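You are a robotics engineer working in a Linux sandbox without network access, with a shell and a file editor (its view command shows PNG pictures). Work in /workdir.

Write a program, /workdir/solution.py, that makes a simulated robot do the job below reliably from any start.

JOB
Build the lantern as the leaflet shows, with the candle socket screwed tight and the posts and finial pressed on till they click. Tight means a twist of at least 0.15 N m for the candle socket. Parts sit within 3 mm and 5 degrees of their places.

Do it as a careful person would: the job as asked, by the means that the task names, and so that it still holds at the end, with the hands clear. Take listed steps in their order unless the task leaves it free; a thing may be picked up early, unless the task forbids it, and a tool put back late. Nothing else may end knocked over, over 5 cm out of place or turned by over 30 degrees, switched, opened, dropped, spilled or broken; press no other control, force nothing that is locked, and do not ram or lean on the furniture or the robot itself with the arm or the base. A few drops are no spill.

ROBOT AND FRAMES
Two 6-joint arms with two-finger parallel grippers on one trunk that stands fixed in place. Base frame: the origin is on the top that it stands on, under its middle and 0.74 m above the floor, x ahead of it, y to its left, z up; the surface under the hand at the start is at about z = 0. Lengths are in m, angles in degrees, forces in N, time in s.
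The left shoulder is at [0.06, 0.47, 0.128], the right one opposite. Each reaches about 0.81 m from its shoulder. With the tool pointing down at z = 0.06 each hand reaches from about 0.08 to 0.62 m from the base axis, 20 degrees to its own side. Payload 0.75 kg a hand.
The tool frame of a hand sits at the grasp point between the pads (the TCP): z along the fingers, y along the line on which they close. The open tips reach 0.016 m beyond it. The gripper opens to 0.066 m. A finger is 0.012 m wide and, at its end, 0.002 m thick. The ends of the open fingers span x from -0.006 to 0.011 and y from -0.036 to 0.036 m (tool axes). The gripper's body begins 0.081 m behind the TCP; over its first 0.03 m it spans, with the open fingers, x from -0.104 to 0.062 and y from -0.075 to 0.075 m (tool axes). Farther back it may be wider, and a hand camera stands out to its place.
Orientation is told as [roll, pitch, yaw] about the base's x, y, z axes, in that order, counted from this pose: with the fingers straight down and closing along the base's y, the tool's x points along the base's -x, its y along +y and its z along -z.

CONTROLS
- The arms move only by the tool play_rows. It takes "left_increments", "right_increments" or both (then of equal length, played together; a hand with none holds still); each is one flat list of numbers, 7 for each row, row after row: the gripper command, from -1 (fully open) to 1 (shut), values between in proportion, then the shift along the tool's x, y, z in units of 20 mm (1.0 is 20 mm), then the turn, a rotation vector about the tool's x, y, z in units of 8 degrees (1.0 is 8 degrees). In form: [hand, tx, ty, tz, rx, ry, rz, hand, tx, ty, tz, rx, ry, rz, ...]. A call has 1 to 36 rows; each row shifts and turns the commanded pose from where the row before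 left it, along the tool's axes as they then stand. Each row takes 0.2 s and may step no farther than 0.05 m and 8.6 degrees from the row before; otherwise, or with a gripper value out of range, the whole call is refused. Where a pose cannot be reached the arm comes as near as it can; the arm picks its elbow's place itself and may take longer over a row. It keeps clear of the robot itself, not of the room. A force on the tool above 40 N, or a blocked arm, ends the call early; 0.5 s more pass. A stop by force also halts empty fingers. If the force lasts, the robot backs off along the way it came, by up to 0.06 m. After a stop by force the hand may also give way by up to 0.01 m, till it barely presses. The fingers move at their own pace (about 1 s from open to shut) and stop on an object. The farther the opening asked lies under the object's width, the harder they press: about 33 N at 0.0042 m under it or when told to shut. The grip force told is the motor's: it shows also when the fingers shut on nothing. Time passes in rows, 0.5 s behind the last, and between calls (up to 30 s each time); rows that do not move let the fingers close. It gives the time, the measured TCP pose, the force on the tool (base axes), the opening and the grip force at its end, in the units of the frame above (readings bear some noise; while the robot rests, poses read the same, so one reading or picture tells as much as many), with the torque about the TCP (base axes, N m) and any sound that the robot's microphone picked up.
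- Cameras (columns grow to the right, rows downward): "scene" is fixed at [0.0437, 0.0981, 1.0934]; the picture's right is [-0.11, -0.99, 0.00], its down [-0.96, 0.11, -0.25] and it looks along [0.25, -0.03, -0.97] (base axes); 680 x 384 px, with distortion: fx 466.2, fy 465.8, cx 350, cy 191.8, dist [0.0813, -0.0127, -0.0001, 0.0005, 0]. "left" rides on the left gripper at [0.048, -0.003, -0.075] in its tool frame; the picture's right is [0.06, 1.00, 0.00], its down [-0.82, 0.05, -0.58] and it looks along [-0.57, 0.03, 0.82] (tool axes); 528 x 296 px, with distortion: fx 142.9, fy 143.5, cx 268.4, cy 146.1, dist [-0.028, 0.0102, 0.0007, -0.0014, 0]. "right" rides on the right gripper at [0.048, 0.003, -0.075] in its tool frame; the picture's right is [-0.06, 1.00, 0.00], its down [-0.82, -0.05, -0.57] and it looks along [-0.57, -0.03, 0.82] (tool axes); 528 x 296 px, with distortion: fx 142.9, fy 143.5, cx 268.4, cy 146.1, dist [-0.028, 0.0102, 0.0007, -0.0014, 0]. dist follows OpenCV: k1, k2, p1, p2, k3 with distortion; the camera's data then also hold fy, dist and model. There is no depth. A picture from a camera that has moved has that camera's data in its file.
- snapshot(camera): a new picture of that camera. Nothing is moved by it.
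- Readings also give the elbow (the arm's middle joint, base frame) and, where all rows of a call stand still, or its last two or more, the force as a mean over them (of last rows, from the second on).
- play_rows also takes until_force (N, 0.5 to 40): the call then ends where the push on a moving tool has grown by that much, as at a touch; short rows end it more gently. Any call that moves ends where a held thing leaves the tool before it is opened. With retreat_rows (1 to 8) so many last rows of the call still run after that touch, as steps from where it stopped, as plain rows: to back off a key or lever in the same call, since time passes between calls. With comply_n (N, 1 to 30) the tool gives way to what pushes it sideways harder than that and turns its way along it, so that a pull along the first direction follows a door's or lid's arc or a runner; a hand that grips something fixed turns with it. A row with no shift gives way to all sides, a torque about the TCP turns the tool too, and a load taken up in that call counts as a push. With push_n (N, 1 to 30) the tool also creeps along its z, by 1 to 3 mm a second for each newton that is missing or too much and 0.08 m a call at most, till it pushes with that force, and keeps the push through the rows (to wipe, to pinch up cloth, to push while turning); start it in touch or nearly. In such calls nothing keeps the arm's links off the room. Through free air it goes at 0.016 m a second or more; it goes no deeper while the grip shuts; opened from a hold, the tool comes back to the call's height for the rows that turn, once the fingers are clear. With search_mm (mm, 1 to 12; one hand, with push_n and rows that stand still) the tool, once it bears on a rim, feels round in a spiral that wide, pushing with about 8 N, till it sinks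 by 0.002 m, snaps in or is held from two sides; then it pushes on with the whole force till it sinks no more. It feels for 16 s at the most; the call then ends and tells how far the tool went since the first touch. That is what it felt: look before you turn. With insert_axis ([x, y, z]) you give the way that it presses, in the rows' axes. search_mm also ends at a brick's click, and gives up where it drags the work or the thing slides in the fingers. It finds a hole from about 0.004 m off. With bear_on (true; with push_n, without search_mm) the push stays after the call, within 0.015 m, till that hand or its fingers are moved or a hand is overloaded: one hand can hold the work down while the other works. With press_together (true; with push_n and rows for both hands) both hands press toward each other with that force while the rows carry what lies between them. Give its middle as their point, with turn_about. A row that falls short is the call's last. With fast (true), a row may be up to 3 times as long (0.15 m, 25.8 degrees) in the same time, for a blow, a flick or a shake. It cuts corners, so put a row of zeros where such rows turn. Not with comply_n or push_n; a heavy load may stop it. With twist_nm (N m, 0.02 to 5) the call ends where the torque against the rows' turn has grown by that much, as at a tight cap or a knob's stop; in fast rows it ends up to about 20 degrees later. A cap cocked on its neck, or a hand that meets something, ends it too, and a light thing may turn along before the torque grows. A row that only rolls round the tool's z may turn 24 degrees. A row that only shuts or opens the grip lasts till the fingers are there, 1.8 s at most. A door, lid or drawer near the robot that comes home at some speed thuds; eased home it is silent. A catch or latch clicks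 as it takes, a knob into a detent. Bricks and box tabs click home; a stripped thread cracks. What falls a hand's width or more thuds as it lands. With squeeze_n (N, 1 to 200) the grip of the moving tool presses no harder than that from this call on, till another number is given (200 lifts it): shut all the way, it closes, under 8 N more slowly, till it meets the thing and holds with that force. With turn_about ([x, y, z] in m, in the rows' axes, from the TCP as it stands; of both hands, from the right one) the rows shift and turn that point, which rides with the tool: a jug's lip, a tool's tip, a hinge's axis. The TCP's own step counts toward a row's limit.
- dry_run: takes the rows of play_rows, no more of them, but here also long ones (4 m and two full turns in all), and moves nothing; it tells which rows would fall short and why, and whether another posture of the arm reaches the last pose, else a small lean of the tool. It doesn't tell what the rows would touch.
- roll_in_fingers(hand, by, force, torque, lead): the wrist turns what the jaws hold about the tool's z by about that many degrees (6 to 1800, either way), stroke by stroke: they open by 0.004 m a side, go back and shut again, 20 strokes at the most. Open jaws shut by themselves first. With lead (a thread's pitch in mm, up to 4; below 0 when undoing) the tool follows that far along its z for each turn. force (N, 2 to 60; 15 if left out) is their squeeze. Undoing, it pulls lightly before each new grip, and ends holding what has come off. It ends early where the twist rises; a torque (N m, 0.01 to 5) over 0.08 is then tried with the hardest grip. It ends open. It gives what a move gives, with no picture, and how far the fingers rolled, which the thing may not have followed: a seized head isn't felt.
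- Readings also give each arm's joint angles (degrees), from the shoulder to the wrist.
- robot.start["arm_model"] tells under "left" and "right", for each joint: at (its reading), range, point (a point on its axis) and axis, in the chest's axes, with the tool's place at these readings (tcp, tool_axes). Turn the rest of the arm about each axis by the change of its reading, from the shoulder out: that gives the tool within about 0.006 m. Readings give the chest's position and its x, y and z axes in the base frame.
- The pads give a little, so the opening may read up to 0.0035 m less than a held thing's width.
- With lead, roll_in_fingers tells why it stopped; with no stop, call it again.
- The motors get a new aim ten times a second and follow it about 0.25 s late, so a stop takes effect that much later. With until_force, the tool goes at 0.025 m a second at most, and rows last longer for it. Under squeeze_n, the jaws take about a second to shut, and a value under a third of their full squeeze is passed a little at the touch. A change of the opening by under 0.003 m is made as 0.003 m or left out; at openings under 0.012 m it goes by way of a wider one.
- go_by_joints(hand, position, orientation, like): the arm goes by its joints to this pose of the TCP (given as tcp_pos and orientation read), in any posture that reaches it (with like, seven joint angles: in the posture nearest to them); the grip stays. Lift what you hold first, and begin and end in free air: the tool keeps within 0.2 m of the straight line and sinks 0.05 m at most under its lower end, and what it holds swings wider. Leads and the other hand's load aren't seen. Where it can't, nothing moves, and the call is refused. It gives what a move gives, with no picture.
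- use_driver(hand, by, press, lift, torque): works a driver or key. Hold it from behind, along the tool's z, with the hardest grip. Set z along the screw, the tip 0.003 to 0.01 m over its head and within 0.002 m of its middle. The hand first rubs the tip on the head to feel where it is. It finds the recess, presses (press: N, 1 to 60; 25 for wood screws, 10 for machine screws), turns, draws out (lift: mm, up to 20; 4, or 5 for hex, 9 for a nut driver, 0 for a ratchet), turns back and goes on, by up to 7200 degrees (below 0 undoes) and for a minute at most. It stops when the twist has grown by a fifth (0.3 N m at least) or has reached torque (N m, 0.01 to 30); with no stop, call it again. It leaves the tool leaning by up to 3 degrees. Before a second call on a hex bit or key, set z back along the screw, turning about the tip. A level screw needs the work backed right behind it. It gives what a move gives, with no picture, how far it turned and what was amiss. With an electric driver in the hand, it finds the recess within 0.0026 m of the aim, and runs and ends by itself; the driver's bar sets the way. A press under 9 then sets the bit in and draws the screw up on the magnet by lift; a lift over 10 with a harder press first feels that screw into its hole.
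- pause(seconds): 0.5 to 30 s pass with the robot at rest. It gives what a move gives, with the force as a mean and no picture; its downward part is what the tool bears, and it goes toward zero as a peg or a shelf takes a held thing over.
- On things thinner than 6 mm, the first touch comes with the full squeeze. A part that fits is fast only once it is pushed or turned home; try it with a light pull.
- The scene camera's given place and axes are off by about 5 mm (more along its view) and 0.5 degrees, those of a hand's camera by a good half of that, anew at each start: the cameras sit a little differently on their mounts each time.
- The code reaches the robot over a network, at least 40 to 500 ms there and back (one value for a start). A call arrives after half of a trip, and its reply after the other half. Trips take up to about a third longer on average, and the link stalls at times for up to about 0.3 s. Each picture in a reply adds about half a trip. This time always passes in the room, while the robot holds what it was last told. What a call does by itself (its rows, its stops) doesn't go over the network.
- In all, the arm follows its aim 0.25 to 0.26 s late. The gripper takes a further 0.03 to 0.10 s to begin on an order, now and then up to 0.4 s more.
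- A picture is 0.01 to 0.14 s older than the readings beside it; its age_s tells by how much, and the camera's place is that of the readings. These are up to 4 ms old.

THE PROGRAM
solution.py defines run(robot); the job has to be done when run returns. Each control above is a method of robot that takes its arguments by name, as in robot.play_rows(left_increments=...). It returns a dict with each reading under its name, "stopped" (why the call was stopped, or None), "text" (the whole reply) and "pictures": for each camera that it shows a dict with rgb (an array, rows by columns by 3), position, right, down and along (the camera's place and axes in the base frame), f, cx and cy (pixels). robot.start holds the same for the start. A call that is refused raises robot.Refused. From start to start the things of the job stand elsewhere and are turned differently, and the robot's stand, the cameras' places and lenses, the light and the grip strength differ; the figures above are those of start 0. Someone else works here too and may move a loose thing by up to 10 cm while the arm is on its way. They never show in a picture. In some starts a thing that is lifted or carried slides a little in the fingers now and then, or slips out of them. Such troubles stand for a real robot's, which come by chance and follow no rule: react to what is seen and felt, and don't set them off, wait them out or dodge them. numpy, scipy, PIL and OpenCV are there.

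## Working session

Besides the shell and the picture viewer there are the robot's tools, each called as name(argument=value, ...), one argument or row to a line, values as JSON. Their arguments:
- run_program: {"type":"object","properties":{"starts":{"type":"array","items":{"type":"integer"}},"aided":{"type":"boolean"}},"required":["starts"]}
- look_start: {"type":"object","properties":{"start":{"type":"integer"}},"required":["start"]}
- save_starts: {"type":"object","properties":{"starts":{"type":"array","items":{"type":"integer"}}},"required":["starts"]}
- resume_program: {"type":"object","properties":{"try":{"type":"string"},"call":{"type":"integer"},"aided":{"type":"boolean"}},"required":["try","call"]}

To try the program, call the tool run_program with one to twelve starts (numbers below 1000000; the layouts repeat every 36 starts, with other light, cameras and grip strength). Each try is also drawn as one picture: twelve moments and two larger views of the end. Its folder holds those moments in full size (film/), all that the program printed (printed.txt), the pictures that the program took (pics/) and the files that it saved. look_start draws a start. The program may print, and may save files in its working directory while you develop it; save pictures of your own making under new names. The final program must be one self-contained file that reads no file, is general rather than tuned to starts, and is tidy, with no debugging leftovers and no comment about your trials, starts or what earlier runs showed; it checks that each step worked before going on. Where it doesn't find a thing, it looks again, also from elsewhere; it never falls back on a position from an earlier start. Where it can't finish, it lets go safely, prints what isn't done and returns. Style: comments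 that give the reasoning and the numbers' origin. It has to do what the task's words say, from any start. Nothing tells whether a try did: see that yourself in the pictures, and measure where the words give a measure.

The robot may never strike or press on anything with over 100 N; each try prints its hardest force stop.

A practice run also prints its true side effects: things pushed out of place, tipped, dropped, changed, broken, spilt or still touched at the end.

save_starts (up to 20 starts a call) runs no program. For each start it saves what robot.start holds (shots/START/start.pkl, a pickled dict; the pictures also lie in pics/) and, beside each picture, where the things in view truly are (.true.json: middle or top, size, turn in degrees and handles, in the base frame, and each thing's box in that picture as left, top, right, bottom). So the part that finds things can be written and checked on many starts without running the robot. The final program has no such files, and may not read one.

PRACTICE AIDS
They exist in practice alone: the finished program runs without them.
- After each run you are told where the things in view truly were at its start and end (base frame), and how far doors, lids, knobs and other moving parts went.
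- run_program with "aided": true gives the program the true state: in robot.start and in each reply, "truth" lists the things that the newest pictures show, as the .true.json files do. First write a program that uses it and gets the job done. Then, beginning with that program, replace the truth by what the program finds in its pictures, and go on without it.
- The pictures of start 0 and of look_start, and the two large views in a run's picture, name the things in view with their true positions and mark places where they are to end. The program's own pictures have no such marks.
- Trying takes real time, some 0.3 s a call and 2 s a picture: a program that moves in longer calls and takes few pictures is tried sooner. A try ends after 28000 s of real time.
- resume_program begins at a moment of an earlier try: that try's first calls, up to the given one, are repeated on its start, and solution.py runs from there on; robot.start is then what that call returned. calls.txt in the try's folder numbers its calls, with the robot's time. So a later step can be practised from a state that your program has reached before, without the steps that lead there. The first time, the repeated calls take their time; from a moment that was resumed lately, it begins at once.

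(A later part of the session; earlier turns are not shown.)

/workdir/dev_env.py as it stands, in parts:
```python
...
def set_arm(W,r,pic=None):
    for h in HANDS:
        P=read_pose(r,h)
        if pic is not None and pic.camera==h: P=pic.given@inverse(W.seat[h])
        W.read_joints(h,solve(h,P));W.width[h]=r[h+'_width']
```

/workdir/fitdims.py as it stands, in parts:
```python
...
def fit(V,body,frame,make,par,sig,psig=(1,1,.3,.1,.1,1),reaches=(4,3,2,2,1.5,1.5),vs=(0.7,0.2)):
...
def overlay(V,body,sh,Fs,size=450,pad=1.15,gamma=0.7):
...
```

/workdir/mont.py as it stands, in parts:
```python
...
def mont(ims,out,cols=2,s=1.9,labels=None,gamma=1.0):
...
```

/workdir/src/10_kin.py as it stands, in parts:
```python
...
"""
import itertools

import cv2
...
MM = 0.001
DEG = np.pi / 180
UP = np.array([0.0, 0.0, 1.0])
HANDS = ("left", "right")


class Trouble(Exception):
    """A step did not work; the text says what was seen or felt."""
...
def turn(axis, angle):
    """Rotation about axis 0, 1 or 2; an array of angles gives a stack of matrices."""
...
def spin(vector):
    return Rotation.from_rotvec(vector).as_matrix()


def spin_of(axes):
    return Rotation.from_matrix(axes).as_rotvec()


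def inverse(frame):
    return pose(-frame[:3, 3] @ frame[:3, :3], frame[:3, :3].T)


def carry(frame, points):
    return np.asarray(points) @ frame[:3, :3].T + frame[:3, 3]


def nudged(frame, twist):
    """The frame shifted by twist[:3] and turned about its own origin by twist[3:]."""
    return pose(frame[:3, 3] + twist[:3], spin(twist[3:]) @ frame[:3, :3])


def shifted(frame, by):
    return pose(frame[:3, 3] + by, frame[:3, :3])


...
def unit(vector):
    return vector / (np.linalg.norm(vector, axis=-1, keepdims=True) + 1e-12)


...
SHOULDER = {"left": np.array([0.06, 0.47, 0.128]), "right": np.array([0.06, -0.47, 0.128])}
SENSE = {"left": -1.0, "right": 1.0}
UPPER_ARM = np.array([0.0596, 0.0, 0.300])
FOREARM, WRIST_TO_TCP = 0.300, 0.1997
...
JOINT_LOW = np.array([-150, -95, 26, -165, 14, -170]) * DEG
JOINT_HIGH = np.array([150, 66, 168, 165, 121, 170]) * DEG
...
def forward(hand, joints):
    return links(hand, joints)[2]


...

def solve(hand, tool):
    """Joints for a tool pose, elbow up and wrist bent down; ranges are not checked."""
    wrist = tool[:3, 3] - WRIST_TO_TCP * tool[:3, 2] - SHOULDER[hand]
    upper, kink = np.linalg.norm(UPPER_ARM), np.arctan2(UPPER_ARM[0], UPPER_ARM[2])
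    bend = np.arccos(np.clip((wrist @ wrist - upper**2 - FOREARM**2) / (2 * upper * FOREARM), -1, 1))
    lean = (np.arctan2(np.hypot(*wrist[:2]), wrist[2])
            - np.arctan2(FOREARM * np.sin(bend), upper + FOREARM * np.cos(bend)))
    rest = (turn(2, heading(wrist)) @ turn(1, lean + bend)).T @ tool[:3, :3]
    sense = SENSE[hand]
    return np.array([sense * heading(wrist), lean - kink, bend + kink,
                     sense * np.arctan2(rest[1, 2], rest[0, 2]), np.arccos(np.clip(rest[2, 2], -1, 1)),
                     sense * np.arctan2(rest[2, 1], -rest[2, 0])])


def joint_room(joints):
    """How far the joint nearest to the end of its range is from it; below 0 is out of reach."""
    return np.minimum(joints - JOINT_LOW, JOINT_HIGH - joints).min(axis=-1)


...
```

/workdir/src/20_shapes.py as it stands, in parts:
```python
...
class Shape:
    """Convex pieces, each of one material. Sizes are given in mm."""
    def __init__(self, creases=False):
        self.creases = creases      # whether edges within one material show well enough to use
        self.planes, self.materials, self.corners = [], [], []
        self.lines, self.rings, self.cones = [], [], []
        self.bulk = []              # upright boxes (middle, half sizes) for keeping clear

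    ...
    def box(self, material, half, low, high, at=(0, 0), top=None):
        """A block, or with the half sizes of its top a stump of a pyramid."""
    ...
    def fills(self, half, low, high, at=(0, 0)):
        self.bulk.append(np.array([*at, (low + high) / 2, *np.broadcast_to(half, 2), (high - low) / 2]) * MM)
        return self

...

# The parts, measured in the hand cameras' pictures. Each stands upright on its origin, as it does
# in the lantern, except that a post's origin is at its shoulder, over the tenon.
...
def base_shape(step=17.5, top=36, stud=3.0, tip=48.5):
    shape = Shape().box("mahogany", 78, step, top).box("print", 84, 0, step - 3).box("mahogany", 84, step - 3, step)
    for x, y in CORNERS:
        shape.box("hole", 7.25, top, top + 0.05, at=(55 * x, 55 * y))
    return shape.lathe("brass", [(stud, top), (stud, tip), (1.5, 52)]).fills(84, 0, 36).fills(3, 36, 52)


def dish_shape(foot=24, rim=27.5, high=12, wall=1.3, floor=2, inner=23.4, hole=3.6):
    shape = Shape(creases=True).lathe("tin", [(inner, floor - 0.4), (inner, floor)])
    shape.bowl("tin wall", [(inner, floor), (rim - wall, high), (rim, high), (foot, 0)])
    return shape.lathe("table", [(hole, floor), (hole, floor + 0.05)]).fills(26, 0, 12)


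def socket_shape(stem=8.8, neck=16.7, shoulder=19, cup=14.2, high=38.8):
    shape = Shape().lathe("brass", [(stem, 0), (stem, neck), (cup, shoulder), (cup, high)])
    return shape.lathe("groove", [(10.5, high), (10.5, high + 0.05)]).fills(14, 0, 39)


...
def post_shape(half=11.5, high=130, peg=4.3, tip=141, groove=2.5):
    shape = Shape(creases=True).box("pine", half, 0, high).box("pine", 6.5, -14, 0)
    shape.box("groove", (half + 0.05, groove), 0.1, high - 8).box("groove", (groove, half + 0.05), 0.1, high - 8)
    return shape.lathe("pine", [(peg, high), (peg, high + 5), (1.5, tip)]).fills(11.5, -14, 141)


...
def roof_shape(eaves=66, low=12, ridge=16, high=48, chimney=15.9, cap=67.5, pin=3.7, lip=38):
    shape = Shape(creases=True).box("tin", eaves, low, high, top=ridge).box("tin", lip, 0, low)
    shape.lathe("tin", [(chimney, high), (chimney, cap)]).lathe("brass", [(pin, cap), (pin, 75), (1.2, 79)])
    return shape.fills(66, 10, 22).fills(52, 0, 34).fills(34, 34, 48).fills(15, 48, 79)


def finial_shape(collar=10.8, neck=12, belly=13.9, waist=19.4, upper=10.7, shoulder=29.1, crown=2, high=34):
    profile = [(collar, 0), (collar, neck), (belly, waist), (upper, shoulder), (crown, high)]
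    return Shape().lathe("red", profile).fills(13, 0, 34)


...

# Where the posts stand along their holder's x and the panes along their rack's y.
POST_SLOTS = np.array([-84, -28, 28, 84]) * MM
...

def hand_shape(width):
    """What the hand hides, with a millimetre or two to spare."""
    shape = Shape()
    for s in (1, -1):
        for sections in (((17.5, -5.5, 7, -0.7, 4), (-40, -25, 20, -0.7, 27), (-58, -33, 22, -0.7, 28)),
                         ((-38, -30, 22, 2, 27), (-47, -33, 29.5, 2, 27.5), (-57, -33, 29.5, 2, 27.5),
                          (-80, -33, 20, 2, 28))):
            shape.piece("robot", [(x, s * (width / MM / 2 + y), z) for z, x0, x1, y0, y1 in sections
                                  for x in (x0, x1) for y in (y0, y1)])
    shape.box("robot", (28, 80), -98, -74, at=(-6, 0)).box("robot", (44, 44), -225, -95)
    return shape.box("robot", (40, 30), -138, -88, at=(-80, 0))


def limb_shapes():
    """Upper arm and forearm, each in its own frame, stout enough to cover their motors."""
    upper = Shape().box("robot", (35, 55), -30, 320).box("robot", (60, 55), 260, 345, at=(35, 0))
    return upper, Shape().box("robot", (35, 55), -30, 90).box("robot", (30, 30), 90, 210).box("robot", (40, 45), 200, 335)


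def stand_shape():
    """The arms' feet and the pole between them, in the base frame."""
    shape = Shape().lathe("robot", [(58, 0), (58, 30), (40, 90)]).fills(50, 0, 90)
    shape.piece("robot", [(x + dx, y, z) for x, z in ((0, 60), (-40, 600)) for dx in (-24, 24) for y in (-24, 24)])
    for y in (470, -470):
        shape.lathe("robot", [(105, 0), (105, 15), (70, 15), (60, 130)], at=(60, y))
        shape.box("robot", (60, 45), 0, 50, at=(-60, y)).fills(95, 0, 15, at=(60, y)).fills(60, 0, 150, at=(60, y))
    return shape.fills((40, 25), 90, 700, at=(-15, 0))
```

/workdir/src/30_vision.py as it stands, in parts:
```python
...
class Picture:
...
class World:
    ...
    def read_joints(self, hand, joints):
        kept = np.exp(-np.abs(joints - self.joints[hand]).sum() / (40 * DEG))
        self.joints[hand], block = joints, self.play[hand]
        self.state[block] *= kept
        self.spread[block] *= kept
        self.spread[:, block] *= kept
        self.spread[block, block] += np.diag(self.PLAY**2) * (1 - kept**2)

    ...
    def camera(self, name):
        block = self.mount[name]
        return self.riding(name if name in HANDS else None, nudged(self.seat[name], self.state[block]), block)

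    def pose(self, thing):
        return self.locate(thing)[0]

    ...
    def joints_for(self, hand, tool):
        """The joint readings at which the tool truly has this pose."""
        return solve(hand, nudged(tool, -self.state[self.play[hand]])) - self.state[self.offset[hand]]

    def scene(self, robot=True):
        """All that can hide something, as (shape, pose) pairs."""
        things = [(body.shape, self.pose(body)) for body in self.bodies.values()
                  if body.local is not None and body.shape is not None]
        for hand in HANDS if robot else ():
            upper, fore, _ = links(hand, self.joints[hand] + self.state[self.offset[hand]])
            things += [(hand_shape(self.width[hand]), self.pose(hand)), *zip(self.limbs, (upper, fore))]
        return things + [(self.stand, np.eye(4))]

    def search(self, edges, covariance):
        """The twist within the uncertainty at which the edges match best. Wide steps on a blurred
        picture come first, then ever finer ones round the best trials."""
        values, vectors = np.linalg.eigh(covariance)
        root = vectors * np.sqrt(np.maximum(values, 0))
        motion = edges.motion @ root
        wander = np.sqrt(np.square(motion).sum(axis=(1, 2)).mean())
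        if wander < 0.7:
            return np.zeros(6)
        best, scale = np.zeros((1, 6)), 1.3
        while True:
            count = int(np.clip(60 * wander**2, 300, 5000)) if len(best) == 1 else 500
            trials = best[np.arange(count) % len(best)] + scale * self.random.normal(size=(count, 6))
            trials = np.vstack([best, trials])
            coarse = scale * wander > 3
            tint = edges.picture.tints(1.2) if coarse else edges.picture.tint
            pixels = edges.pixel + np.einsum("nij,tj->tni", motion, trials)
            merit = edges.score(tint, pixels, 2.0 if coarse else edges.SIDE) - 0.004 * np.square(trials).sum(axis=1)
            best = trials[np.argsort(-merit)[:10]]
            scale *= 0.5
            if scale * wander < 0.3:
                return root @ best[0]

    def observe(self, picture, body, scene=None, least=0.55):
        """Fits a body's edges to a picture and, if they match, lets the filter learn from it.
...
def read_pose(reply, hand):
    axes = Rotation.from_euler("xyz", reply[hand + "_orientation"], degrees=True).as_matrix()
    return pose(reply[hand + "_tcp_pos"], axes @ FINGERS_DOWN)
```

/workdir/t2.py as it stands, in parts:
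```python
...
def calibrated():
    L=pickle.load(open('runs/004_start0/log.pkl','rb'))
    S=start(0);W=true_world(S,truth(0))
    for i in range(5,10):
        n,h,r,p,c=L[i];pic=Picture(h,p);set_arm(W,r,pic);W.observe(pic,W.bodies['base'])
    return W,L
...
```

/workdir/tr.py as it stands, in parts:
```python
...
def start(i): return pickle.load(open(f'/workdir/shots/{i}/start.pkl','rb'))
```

View /workdir/v/a.png

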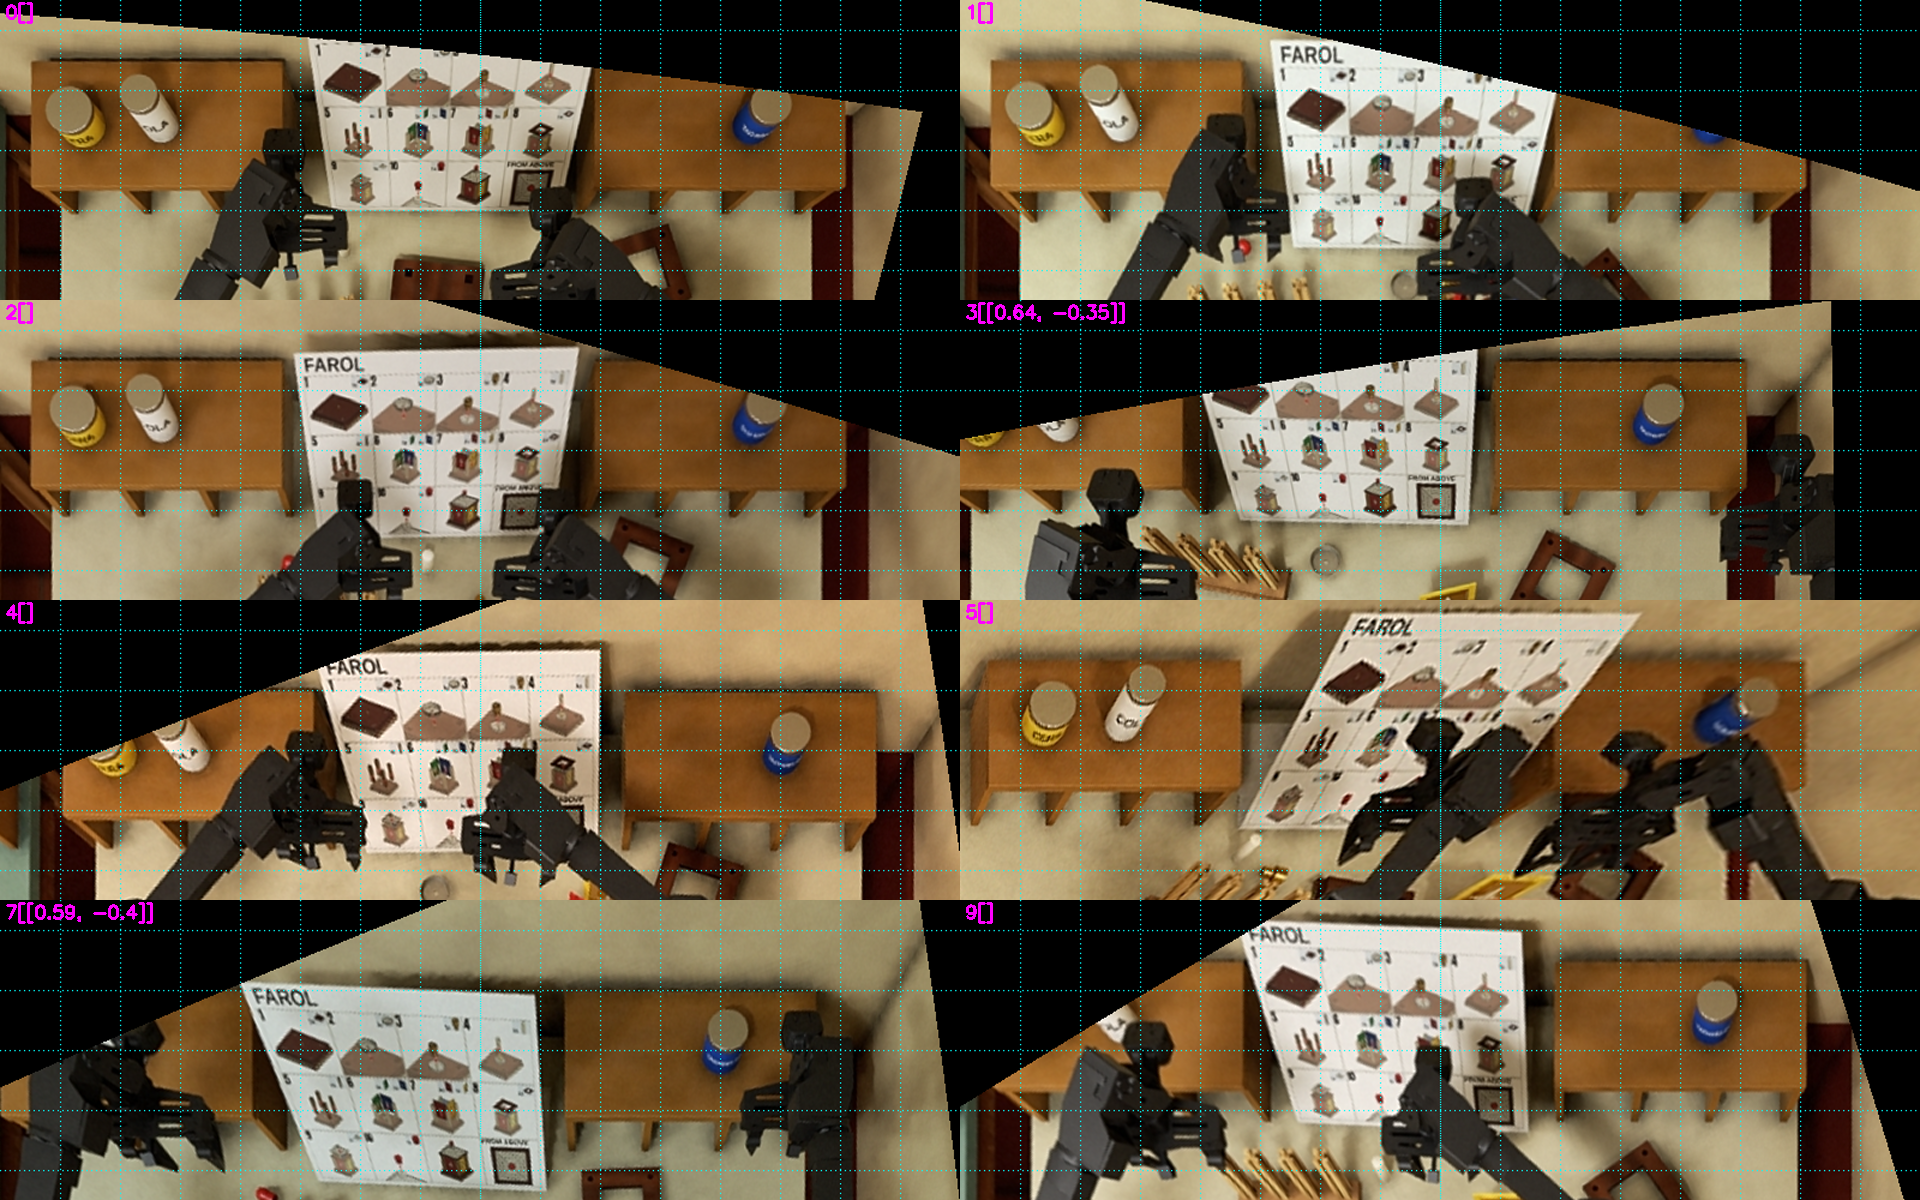

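```bash
cd /workdir; python3 - <<'EOF'
s=open('/workdir/src/20_shapes.py').read()
s=s.replace('''# Where the posts stand''','''def shelves_shape(gap=260, wide=420, deep=212, high=116, slab=16):
    """The two shelves at the back of the table; the origin lies midway between their fronts."""
    shape = Shape().fills((20, 900), 0, 900, at=(deep + 30, 0))     # the wall behind them
    for side in (1, -1):
        at = (deep / 2, side * (gap + wide / 2))
        shape.box("shelf", (deep / 2, wide / 2), high - slab, high, at).fills((deep / 2, wide / 2), 0, high, at)
        shape.box("robot", (deep / 2 - 2, wide / 2 - 2), 0, high - slab - 1, at)
        shape.fills((40, 140), high, high + 85, at=(105, side * (gap + 280)))   # their tins
    return shape


def leaflet_shape(half=210, high=297):
    return Shape().box("paper", (1, half), 0, high).fills((30, half), 0, high, at=(28, 0))


# Where the posts stand''')
open('/workdir/src/20_shapes.py','w').write(s)
EOF
cat > t8.py <<'EOF'
from fitdims import *
W,L=calibrated()
b=W.add('shelves',shelves_shape());W.put(b,pose([.537,.07,0]),[.01,.01,0,0,0,0])
l=W.add('leaflet',leaflet_shape());W.put(l,pose([.553,.07,0],turn(1,25*DEG)),[.02,.02,0,0,10*DEG,3*DEG])
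pic=Picture('scene',start(0)['pictures']['scene']);print([W.observe(pic,x,least=.3) for x in(W.bodies['base'],W.bodies['frame'],b,l)]);V=[(pic,W.camera('scene')[0],W.scene())]
for i in(0,1,2,3,4,8,17,35):
    n,h,r,p,c=L[i];pic=Picture(h,p);set_arm(W,r,pic);print(i,[W.observe(pic,x,least=.3) for x in(W.bodies['base'],b,l)],W.pose(l)[:3,3],spin_of(W.pose(l)[:3,:3])/DEG,W.pose(b)[:3,3])
    V.append((pic,W.camera(h)[0],W.scene()))
ims=overlay(V,l,*fit(V,l,W.pose(l),leaflet_shape,dict(half=210,high=297),{'*':20},psig=(20,20,3,.1,10,3),reaches=(10,8,6,4,3,2,1.5)),size=450)
ims2=overlay(V,b,*fit(V,b,W.pose(b),shelves_shape,dict(gap=260,wide=420,deep=212,high=116,slab=16),{'*':8},psig=(20,20,.1,.1,.1,.1),reaches=(6,4,3,2,1.5)),size=450)
mont([ims[i] for i in(0,1,2,8)]+[ims2[i] for i in(0,1,-2,-1)],'v/a.png',cols=4,s=1)
EOF
python3 t8.py
```

```text
[np.float64(1.0), np.float64(0.46408839779005523), np.float64(0.6614173228346457), np.float64(0.9219858156028369)]
0 [None, np.float64(0.6086956521739131), np.float64(0.5662650602409639)] [0.5532 0.0536 0.    ] [ 0.0856 29.4203 -0.3725] [0.5389 0.0623 0.    ]
1 [None, np.float64(0.6129032258064516), np.float64(0.47058823529411764)] [0.553  0.0536 0.    ] [ 0.0999 29.4308 -0.4276] [0.539  0.0624 0.    ]
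2 [None, np.float64(0.7317073170731707), np.float64(0.34615384615384615)] [0.553  0.0536 0.    ] [ 0.1106 29.4755 -0.469 ] [0.5393 0.0624 0.    ]
3 [None, np.float64(0.15517241379310345), np.float64(0.96)] [0.5529 0.0535 0.    ] [ 0.0975 29.4537 -0.4188] [0.5392 0.0624 0.    ]
4 [None, None, np.float64(0.95)] [0.553  0.0535 0.    ] [ 0.097  29.4267 -0.4161] [0.5392 0.0624 0.    ]
8 [np.float64(0.8482142857142857), None, 0.297] [0.553  0.0535 0.    ] [ 0.0964 29.421  -0.414 ] [0.5392 0.0624 0.    ]
17 [np.float64(1.0), np.float64(0.5), 0.297] [0.5528 0.0535 0.    ] [ 0.0967 29.3945 -0.4148] [0.539  0.0631 0.    ]
35 [np.float64(0.8181818181818182), np.float64(0.24761904761904763), 0.297] [0.5528 0.0535 0.    ] [ 0.097  29.3873 -0.4159] [0.539  0.0631 0.    ]
half=210.31(0.25) high=303.33(0.58) | tw [-0.6217 -1.1391  3.6737] [0.0642 0.8472 0.0873] rms 0.21 inl 0.99
gap=259.97(0.59) wide=421.50(0.87) deep=224.12(1.89) high=114.17(0.88) slab=13.16(0.98) | tw [-10.0077   1.2949  -0.0002] [-0.05    0.0082 -0.0465] rms 0.32 inl 0.75
```

View /workdir/v/a.png

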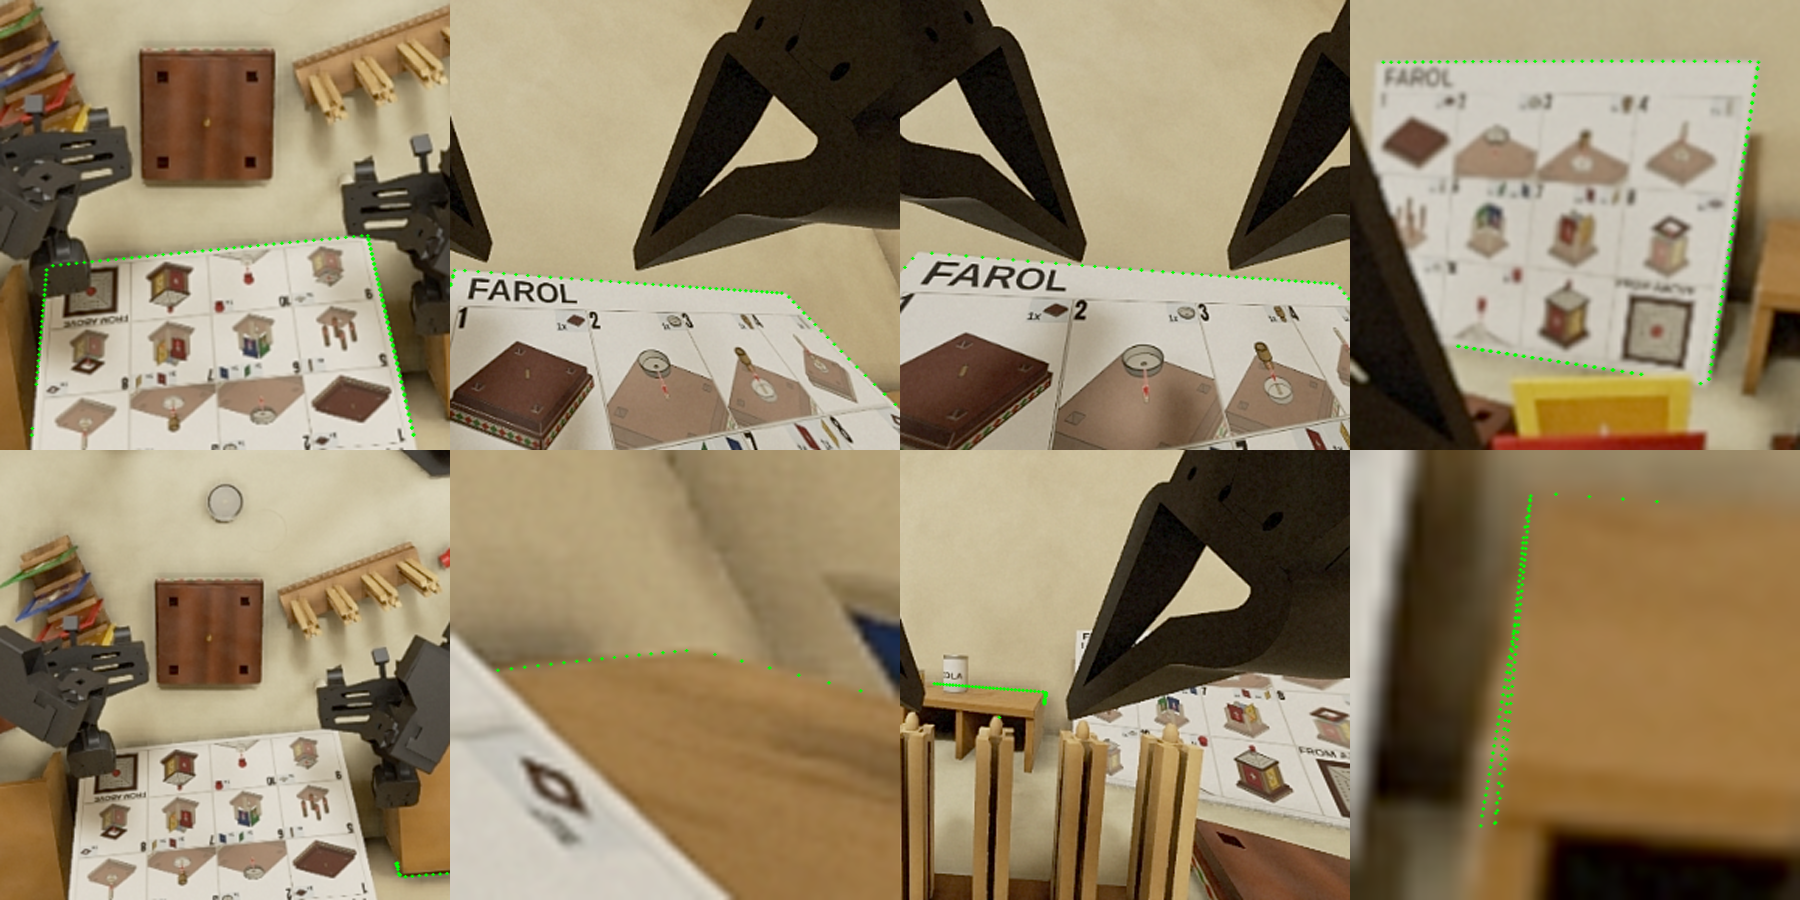

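```bash
cd /workdir; python3 - <<'EOF'
s=open('/workdir/src/20_shapes.py').read()
a=s.index('def shelves_shape');b=s.index('# Where the posts stand')
s=s[:a]+'''def shelves_shape(gap=260, wide=421, deep=215, high=115, slab=14):
    """The two shelves at the back of the table; the origin lies midway between their fronts."""
    shape = Shape().fills((20, 900), 0, 900, at=(deep + 30, 0))     # the wall behind them
    for side in (1, -1):
        at = (deep / 2, side * (gap + wide / 2))
        shape.box("shelf", (deep / 2, wide / 2), high - slab, high, at).fills((deep / 2, wide / 2), 0, high, at)
        for y in np.linspace(gap + 7, gap + wide - 7, 4):
            shape.box("shelf", (deep / 2 - 2, 6), 0, high - slab, at=(deep / 2, side * y))
        shape.fills((45, 140), high, high + 85, at=(105, side * (gap + 280)))   # their tins
    return shape


def leaflet_shape(half=210, high=305):
    return Shape().box("paper", (1, half), 0, high).fills((30, half), 0, high, at=(28, 0))


'''+s[b:]
s=s.replace('''        self.bulk.append(np.array([*at, (low + high) / 2, *np.broadcast_to(half, 2), (high - low) / 2]) * MM)
''','''        """Room that the shape takes up: a block, or for a single half size a cylinder."""
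        self.bulk.append((np.array([*at, (low + high) / 2]) * MM, np.append(half, (high - low) / 2) * MM))
''')
s=s.replace("self.bulk = []              # upright boxes (middle, half sizes) for keeping clear","self.bulk = []              # (middle, half sizes) of what the arms have to keep clear of")
s=s.replace('.fills(84, 0, 36).fills(3, 36, 52)','.fills((84, 84), 0, 36).fills(3, 36, 52)')
s=s.replace('.fills(26, 0, 12)','.fills(27.5, 0, 12)').replace('.fills(14, 0, 39)','.fills(14.3, 18, 39).fills(9, 0, 18)')
s=s.replace('.fills(11.5, -14, 141)','.fills((11.5, 11.5), 0, 130).fills(5, -14, 141)')
s=s.replace('.fills(66, 10, 22).fills(52, 0, 34).fills(34, 34, 48).fills(15, 48, 79)','.fills(16, 48, 68).fills(4, 68, 79)')
s=s.replace('''    return shape.fills(16, 48, 68)''','''    for half, bottom in ((66, 12), (53, 21), (41, 30), (28, 39)):
        shape.fills((half, half), bottom, bottom + 9)
    return shape.fills((lip, lip), 0, 12).fills(16, 48, 68)''')
s=s.replace('.fills(13, 0, 34)','.fills(14, 0, 34)')
s=s.replace('''    shape.box("robot", (28, 80), -98, -74, at=(-6, 0)).box("robot", (44, 44), -225, -95)
    return shape.box("robot", (40, 30), -138, -88, at=(-80, 0))''','''    for half, low, high, x in (((28, 80), -98, -74, -6), ((44, 44), -225, -95, 0), ((40, 30), -138, -88, -80)):
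        shape.box("robot", half, low, high, at=(x, 0)).fills(half, low, high, at=(x, 0))
    reach = width / MM / 2
    return shape.fills((14, reach + 14), -15, 17).fills((30, reach + 27), -75, -15).fills((22, 14), -110, -66, at=(42, 0))''')
a=s.index('def limb_shapes');b=s.index('def stand_shape')
s=s[:a]+'''def limb_shapes():
    """Upper arm and forearm, each in its own frame, stout enough to cover their motors."""
    upper, fore = Shape(), Shape()
    for limb, half, low, high, x in ((upper, (35, 55), -30, 320, 0), (upper, (60, 55), 260, 345, 35),
                                     (fore, (35, 55), -30, 90, 0), (fore, (30, 30), 90, 210, 0),
                                     (fore, (40, 45), 200, 335, 0)):
        limb.box("robot", half, low, high, at=(x, 0)).fills(half, low, high, at=(x, 0))
    return upper, fore


'''+s[b:]
s=s.replace('''        shape.box("robot", (60, 45), 0, 50, at=(-60, y)).fills(95, 0, 15, at=(60, y)).fills(60, 0, 150, at=(60, y))''','''        shape.box("robot", (60, 45), 0, 50, at=(-60, y)).fills(105, 0, 15, at=(60, y)).fills(68, 0, 150, at=(60, y))''').replace('.fills(50, 0, 90)','.fills(58, 0, 90)')
open('/workdir/src/20_shapes.py','w').write(s)

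s=open('/workdir/src/10_kin.py').read()
a=s.index('def solve(');b=s.index('def joint_room')
s=s[:a]+'''def solve(hand, tool):
    """Joints for one tool pose or many, elbow up and wrist bent down; ranges are not checked."""
    x, y, z = np.moveaxis(tool[..., :3, 3] - WRIST_TO_TCP * tool[..., :3, 2] - SHOULDER[hand], -1, 0)
    upper, kink = np.linalg.norm(UPPER_ARM), np.arctan2(UPPER_ARM[0], UPPER_ARM[2])
    bend = np.arccos(np.clip((x * x + y * y + z * z - upper**2 - FOREARM**2) / (2 * upper * FOREARM), -1, 1))
    lean = np.arctan2(np.hypot(x, y), z) - np.arctan2(FOREARM * np.sin(bend), upper + FOREARM * np.cos(bend))
    rest = turn(1, -lean - bend) @ turn(2, -np.arctan2(y, x)) @ tool[..., :3, :3]
    sense = SENSE[hand]
    return np.stack([sense * np.arctan2(y, x), lean - kink, bend + kink,
                     sense * np.arctan2(rest[..., 1, 2], rest[..., 0, 2]), np.arccos(np.clip(rest[..., 2, 2], -1, 1)),
                     sense * np.arctan2(rest[..., 2, 1], -rest[..., 2, 0])], axis=-1)


'''+s[b:]
s=s.replace('''def shifted(frame, by):
    return pose(frame[:3, 3] + by, frame[:3, :3])
''','''def raised(frames, height):
    result = np.array(frames)
    result[..., 2, 3] += height
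    return result


def miss(frame, other):
    """Distance and angle between two poses."""
    return np.linalg.norm(frame[:3, 3] - other[:3, 3]), np.linalg.norm(spin_of(frame[:3, :3].T @ other[:3, :3]))
''')
s=s.replace('HANDS = ("left", "right")\n','HANDS = ("left", "right")\nOTHER = {"left": "right", "right": "left"}\n')
open('/workdir/src/10_kin.py','w').write(s)

s=open('/workdir/src/30_vision.py').read()
s=s.replace('''        return solve(hand, nudged(tool, -self.state[self.play[hand]])) - self.state[self.offset[hand]]
''','''        play, tool = self.state[self.play[hand]], np.array(tool)
        tool[..., :3, :3] = spin(-play[3:]) @ tool[..., :3, :3]
        tool[..., :3, 3] -= play[:3]
        return solve(hand, tool) - self.state[self.offset[hand]]

    def links(self, hand, joints):
        return links(hand, joints + self.state[self.offset[hand]])

    def arm(self, hand, joints):
        """An arm's parts as (shape, pose) pairs."""
        return list(zip((*self.limbs, hand_shape(round(self.width[hand], 3))), self.links(hand, joints)))

    def load(self, hand):
        return next((body for body in self.bodies.values() if body.parent == hand and body.local is not None), None)
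''')
a=s.index('    def scene(');b=s.index('    def search(')
s=s[:a]+'''    def scene(self, arms=HANDS, without=()):
        """All that can hide or hinder something, as (shape, pose) pairs."""
        things = [(body.shape, self.pose(body)) for body in self.bodies.values()
                  if body.local is not None and body not in without]
        for hand in arms:
            things += self.arm(hand, self.joints[hand])
        return things + [(self.stand, np.eye(4))]

'''+s[b:]
open('/workdir/src/30_vision.py','w').write(s)
s=open('/workdir/src/20_shapes.py').read()
s=s.replace('def hand_shape(width):','@functools.lru_cache(None)\ndef hand_shape(width):')
open('/workdir/src/20_shapes.py','w').write(s)
s=open('/workdir/src/10_kin.py').read()
s=s.replace('import itertools\n','import functools\nimport itertools\n')
open('/workdir/src/10_kin.py','w').write(s)
EOF
cat > src/40_motion.py <<'EOF'
# ---------------------------------------------------------------------------------- keeping clear

OPEN = 66 * MM


@functools.lru_cache(None)
def finger_balls(width):
    """Balls (x, y, z, radius) that fill the two tapering fingers, in the tool frame."""
    balls = []
    for z in (15, 10, 3, -6, -18, -32, -48, -62):
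        radius = np.interp(z, (-55, -35, -15, 5, 16), (25, 23, 15.5, 7, 2)) / 2
        near, far = np.interp(z, (-62, -40, 16), (26, 20, 8.3)), np.interp(z, (-55, 16), (-28, -1.5))
        for x, side in itertools.product(np.linspace(far + 0.7 * radius, near - 0.7 * radius, 3), (1, -1)):
            balls.append((x, side * (width / MM / 2 + radius), z, radius))
    return np.array(balls) * MM


# Rail, motor housing, camera and wrist, as the other hand's camera shows them, and 3 mm more.
HAND_BALLS = np.array([(x, y, -84, 16) for x in (-18, 10) for y in range(-63, 64, 18)]
                      + [(x, y, z, 19) for x in (-45, -72, -101) for y in (-11, 11) for z in (-105, -122)]
                      + [(52, 0, -81, 15), (38, 0, -104, 15)] + [(0, 0, z, 46) for z in (-130, -165, -200)]) * MM
FOREARM_BALLS = np.array([(0, 0, z, 36 if 90 < z < 200 else 52) for z in range(0, 281, 40)]) * MM
UPPER_ARM_BALLS = np.array([(0, 0, z, 52) for z in range(130, 311, 45)]) * MM


def load_balls(shape, frame):
    """Points all over a held shape, as balls without a radius."""
    points = []
    for middle, half in shape.bulk:
        size = half if len(half) == 3 else half[[0, 0, 1]]
        grid = np.array(list(itertools.product(*(np.linspace(-1, 1, 2 + int(h / 0.012)) for h in size))))
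        if len(half) == 2:
            grid[:, :2] = unit(grid[:, :2])
        points.append(middle + size * grid[np.abs(grid).max(axis=1) > 0.7])
    return np.pad(carry(frame, np.vstack(points)), ((0, 0), (0, 1)))


class Room:
    """Tells how far one arm stays from the table and from a list of (shape, pose) pairs."""

    def __init__(self, world, hand, things, width, load=None):
        self.world, self.hand = world, hand
        self.bulk = [(carry(frame, middle), frame[:3, :3], half) for shape, frame in things
                     for middle, half in shape.bulk]
        fingers = finger_balls(round(width, 3))
        self.balls = UPPER_ARM_BALLS, FOREARM_BALLS, np.vstack([HAND_BALLS, fingers] + ([] if load is None else [load]))
        self.radius = np.vstack(self.balls)[:, 3]
        # The fingers' place is known much better than the outline of the rest, so their gaps count threefold.
        self.gain = np.ones(len(self.radius))
        first = len(UPPER_ARM_BALLS) + len(FOREARM_BALLS) + len(HAND_BALLS)
        self.gain[first:first + len(fingers)] = 3

    def clearance(self, joints):
        """The least gap for each row of joints; gaps over 5 cm are not told apart."""
        frames = self.world.links(self.hand, np.atleast_2d(joints))
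        points = np.concatenate([balls[:, :3] @ frame[:, :3, :3].transpose(0, 2, 1) + frame[:, None, :3, 3]
                                 for balls, frame in zip(self.balls, frames)], axis=1)
        gap, flat = points[..., 2].flatten(), points.reshape(-1, 3)
        squares = np.square(flat).sum(axis=1)
        for middle, axes, half in self.bulk:
            near = np.flatnonzero(squares - 2 * flat @ middle + middle @ middle < (np.linalg.norm(half) + 0.1) ** 2)
            local = np.abs((flat[near] - middle) @ axes)
            beyond = (local if len(half) == 3 else np.c_[np.hypot(local[:, 0], local[:, 1]), local[:, 2]]) - half
            distance = np.linalg.norm(np.maximum(beyond, 0), axis=1) + np.minimum(beyond.max(axis=1), 0)
            gap[near] = np.minimum(gap[near], distance)
        return np.minimum(((gap.reshape(points.shape[:2]) - self.radius) * self.gain).min(axis=1), 0.05)

    def route(self, start, goal):
        """Joint waypoints from start to goal: straight if that is free, else up and over."""
        def lifted(joints, height):
            return solve(self.hand, raised(forward(self.hand, joints), height))

        def trials():
            yield [start, goal]
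            for up, down in sorted(itertools.product((0, 0.03, 0.07, 0.12, 0.18), repeat=2), key=sum)[1:]:
                yield [start, lifted(start, up), lifted(goal, down), goal]
            random = self.world.random
            for count in range(400):
                ends = lifted(start, random.uniform(0, 0.12)), lifted(goal, random.uniform(0, 0.12))
                ways = np.linspace(*ends, 3 + count % 2)[1:-1]
                ways = ways + random.normal(size=ways.shape) * (18, 14, 14, 25, 20, 25) * DEG * (0.5 + count / 300)
                yield [start, ends[0], *np.clip(ways - (0, 10 * DEG, 0, 0, 0, 0), JOINT_LOW, JOINT_HIGH), ends[1], goal]

        # In mid-air the arm cuts corners and trails by a centimetre or two; near the ends it may
        # be as close to things as the ends themselves are.
        ends = self.clearance(np.array([start, goal]))
        best, shortfall = None, np.inf
        for count, trial in enumerate(trials()):
            if joint_room(np.array(trial[1:-1]).reshape(-1, 6)).min(initial=0) < 0:
                continue
            path = np.vstack([start, *between(trial, 2.5 * DEG)])
            gone = np.cumsum(np.append(0, np.linalg.norm(np.diff(path, axis=0), axis=1))) * 0.3
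            wanted = np.minimum(0.022, np.minimum(ends[0] + 0.25 * gone, ends[1] + 0.25 * (gone[-1] - gone)))
            gaps = self.clearance(path)
            short = (wanted - gaps).max() + (gaps < np.minimum(ends.min() - MM, 4 * MM)).any()
            if short < shortfall:
                best, shortfall = trial, short
            if shortfall < (2 + count / 25) * MM:
                return best
        raise Trouble(f"the {self.hand} arm has no free way")


def between(waypoints, step):
    """Rows of joints, no more than a step apart, that lead from the first waypoint through the rest."""
    return [row for a, b in zip(waypoints, waypoints[1:]) if np.abs(b - a).max() > 1e-6
            for row in np.linspace(a, b, 1 + int(np.ceil(np.abs(b - a).max() / step)))[1:]]


# ---------------------------------------------------------------------------------- moving

class Arms:
    """Drives the arms to true poses, through their readings' errors and their joints' friction."""
    # A joint lags this far behind its command in the direction that it last moved (0.3 to 0.6
    # degrees in shoulder and elbow, by the load), as the readings show after moves to and fro.
    LAG = np.array([0.28, 0.45, 0.38, 0.05, 0.05, 0.28]) * DEG

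    def __init__(self, robot, world):
        self.robot, self.world = robot, world
        self.reply = robot.start
        self.opening = dict.fromkeys(HANDS, OPEN)
        self.aim = dict(world.joints)       # the commanded joints, as far as they are known
        self.side = {hand: np.zeros(6) for hand in HANDS}

    def call(self, control, **arguments):
        try:
            self.reply = getattr(self.robot, control)(**arguments)
        except self.robot.Refused as refusal:
            raise Trouble(f"{control} was refused: {refusal}") from None
        for hand in HANDS:
            self.world.read_joints(hand, solve(hand, read_pose(self.reply, hand)))
            self.world.width[hand] = self.reply[hand + "_width"]
        return self.reply

    def play(self, hand, aims, **options):
        """Plays one row for each row of joints, or more where the step is too long for one."""
        rows, last = [], forward(hand, self.aim[hand])
        for tool in forward(hand, np.array(aims)):
            step = inverse(last) @ tool
            shift, twist = step[:3, 3], spin_of(step[:3, :3])
            count = int(max(np.linalg.norm(shift) / 0.048, np.linalg.norm(twist) / (8.4 * DEG))) + 1
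            rows += [[1 - 2 * self.opening[hand] / OPEN, *(shift @ spin(twist * k / count) / count / 0.02),
                      *(twist / count / (8 * DEG))] for k in range(count)]
            last = tool
        for first in range(0, len(rows), 36):
            self.call("play_rows", **{hand + "_increments": np.ravel(rows[first:first + 36]).tolist()}, **options)
            if self.reply["stopped"]:
                break
        self.aim[hand] = aims[-1]
        if self.reply["stopped"] or "push_n" in options:
            self.anchor(hand, np.zeros(6))
        return self.reply

    def anchor(self, hand, side):
        """Takes the command to be where the readings and the joints' last directions put it."""
        self.aim[hand], self.side[hand] = self.world.joints[hand] + side * self.LAG, side

    def run_up(self, hand, aim, side):
        """Rows that come to the aim with every joint moving to a given side. The friction's lag is
        then the same each time, and a correction of the aim moves the arm by just that much."""
        self.side[hand] = side
        return [aim - 2.8 * side * self.LAG] * 2 + [aim] * 3

    def sinking(self, hand, tool):
        """The sides to which the joints move as the tool goes down."""
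        return np.where(self.world.joints_for(hand, raised(tool, -0.01)) > self.world.joints_for(hand, tool), 1.0, -1.0)

    def room(self, hand):
        world, load = self.world, self.world.load(hand)
        return Room(world, hand, world.scene([OTHER[hand]], [load]), max(world.width[hand], self.opening[hand]),
                    None if load is None else load_balls(load.shape, load.local))

    def free(self, reply):
        if reply["stopped"]:
            raise Trouble(f"a move was cut short: {reply['stopped']}")

    def travel(self, hand, tool):
        """Goes to a pose round whatever is in the way, ready to sink from there."""
        goal, side = self.world.joints_for(hand, tool), self.sinking(hand, tool)
        if joint_room(goal) < -3 * DEG:
            raise Trouble(f"the {hand} arm does not reach")
        route = self.room(hand).route(self.world.joints[hand], goal)
        self.free(self.play(hand, between(route, 6 * DEG)[:-1] + self.run_up(hand, goal + side * self.LAG, side)))
        self.anchor(hand, side)

    def settle(self, hand, tool, near=0.4 * MM):
        """Moves straight to a pose close by until the readings are within a tolerance of it."""
        goal, side = self.world.joints_for(hand, tool), self.sinking(hand, tool)
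        for _ in range(3):
            distance, angle = miss(self.world.pose(hand), tool)
            if distance < near and angle < near / 0.15 and (side == self.side[hand]).all():
                return
            aim = self.aim[hand] + goal - self.world.joints[hand] + (side - self.side[hand]) * self.LAG
            self.free(self.play(hand, between([self.aim[hand], aim], 2 * DEG)[:-1] + self.run_up(hand, aim, side)))

    def line(self, hand, tool, step):
        """Rows straight to a pose. Joints that have to turn back get their lag made up at once."""
        start = self.world.pose(hand)
        twist = np.append(tool[:3, 3] - start[:3, 3], spin_of(tool[:3, :3] @ start[:3, :3].T))
        count = int(np.linalg.norm(twist[:3]) / step) + 1
        path = self.world.joints_for(hand, np.array([nudged(start, twist * k / count) for k in range(count + 1)]))
        rows, side = [], self.side[hand]
        lag = self.aim[hand] - path[0] - side * self.LAG
        for before, joints in zip(path, path[1:]):
            side = np.where(np.abs(joints - before) > 0.02 * DEG, np.sign(joints - before), side)
            rows.append(joints + lag + side * self.LAG)
        self.side[hand] = side
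        return rows

    def slide(self, hand, tool, step=8 * MM, **options):
        rows = self.line(hand, tool, step)
        return self.play(hand, rows + rows[-1:], **options)

    def rise(self, hand, height):
        self.free(self.slide(hand, raised(self.world.pose(hand), height), 12 * MM))

    def press(self, hand, force, rows=5, **options):
        """Pushes straight down with a force, whatever way the tool leans."""
        down = -forward(hand, self.aim[hand])[2, :3]
        return self.play(hand, [self.aim[hand]] * rows, push_n=force, insert_axis=down.tolist(), **options)

    def grip(self, hand, opening, **options):
        self.opening[hand] = opening
        return self.play(hand, [self.aim[hand]] * 3, **options)
EOF
python3 -c "from dev_env import *"
```

```text
(no output)
```

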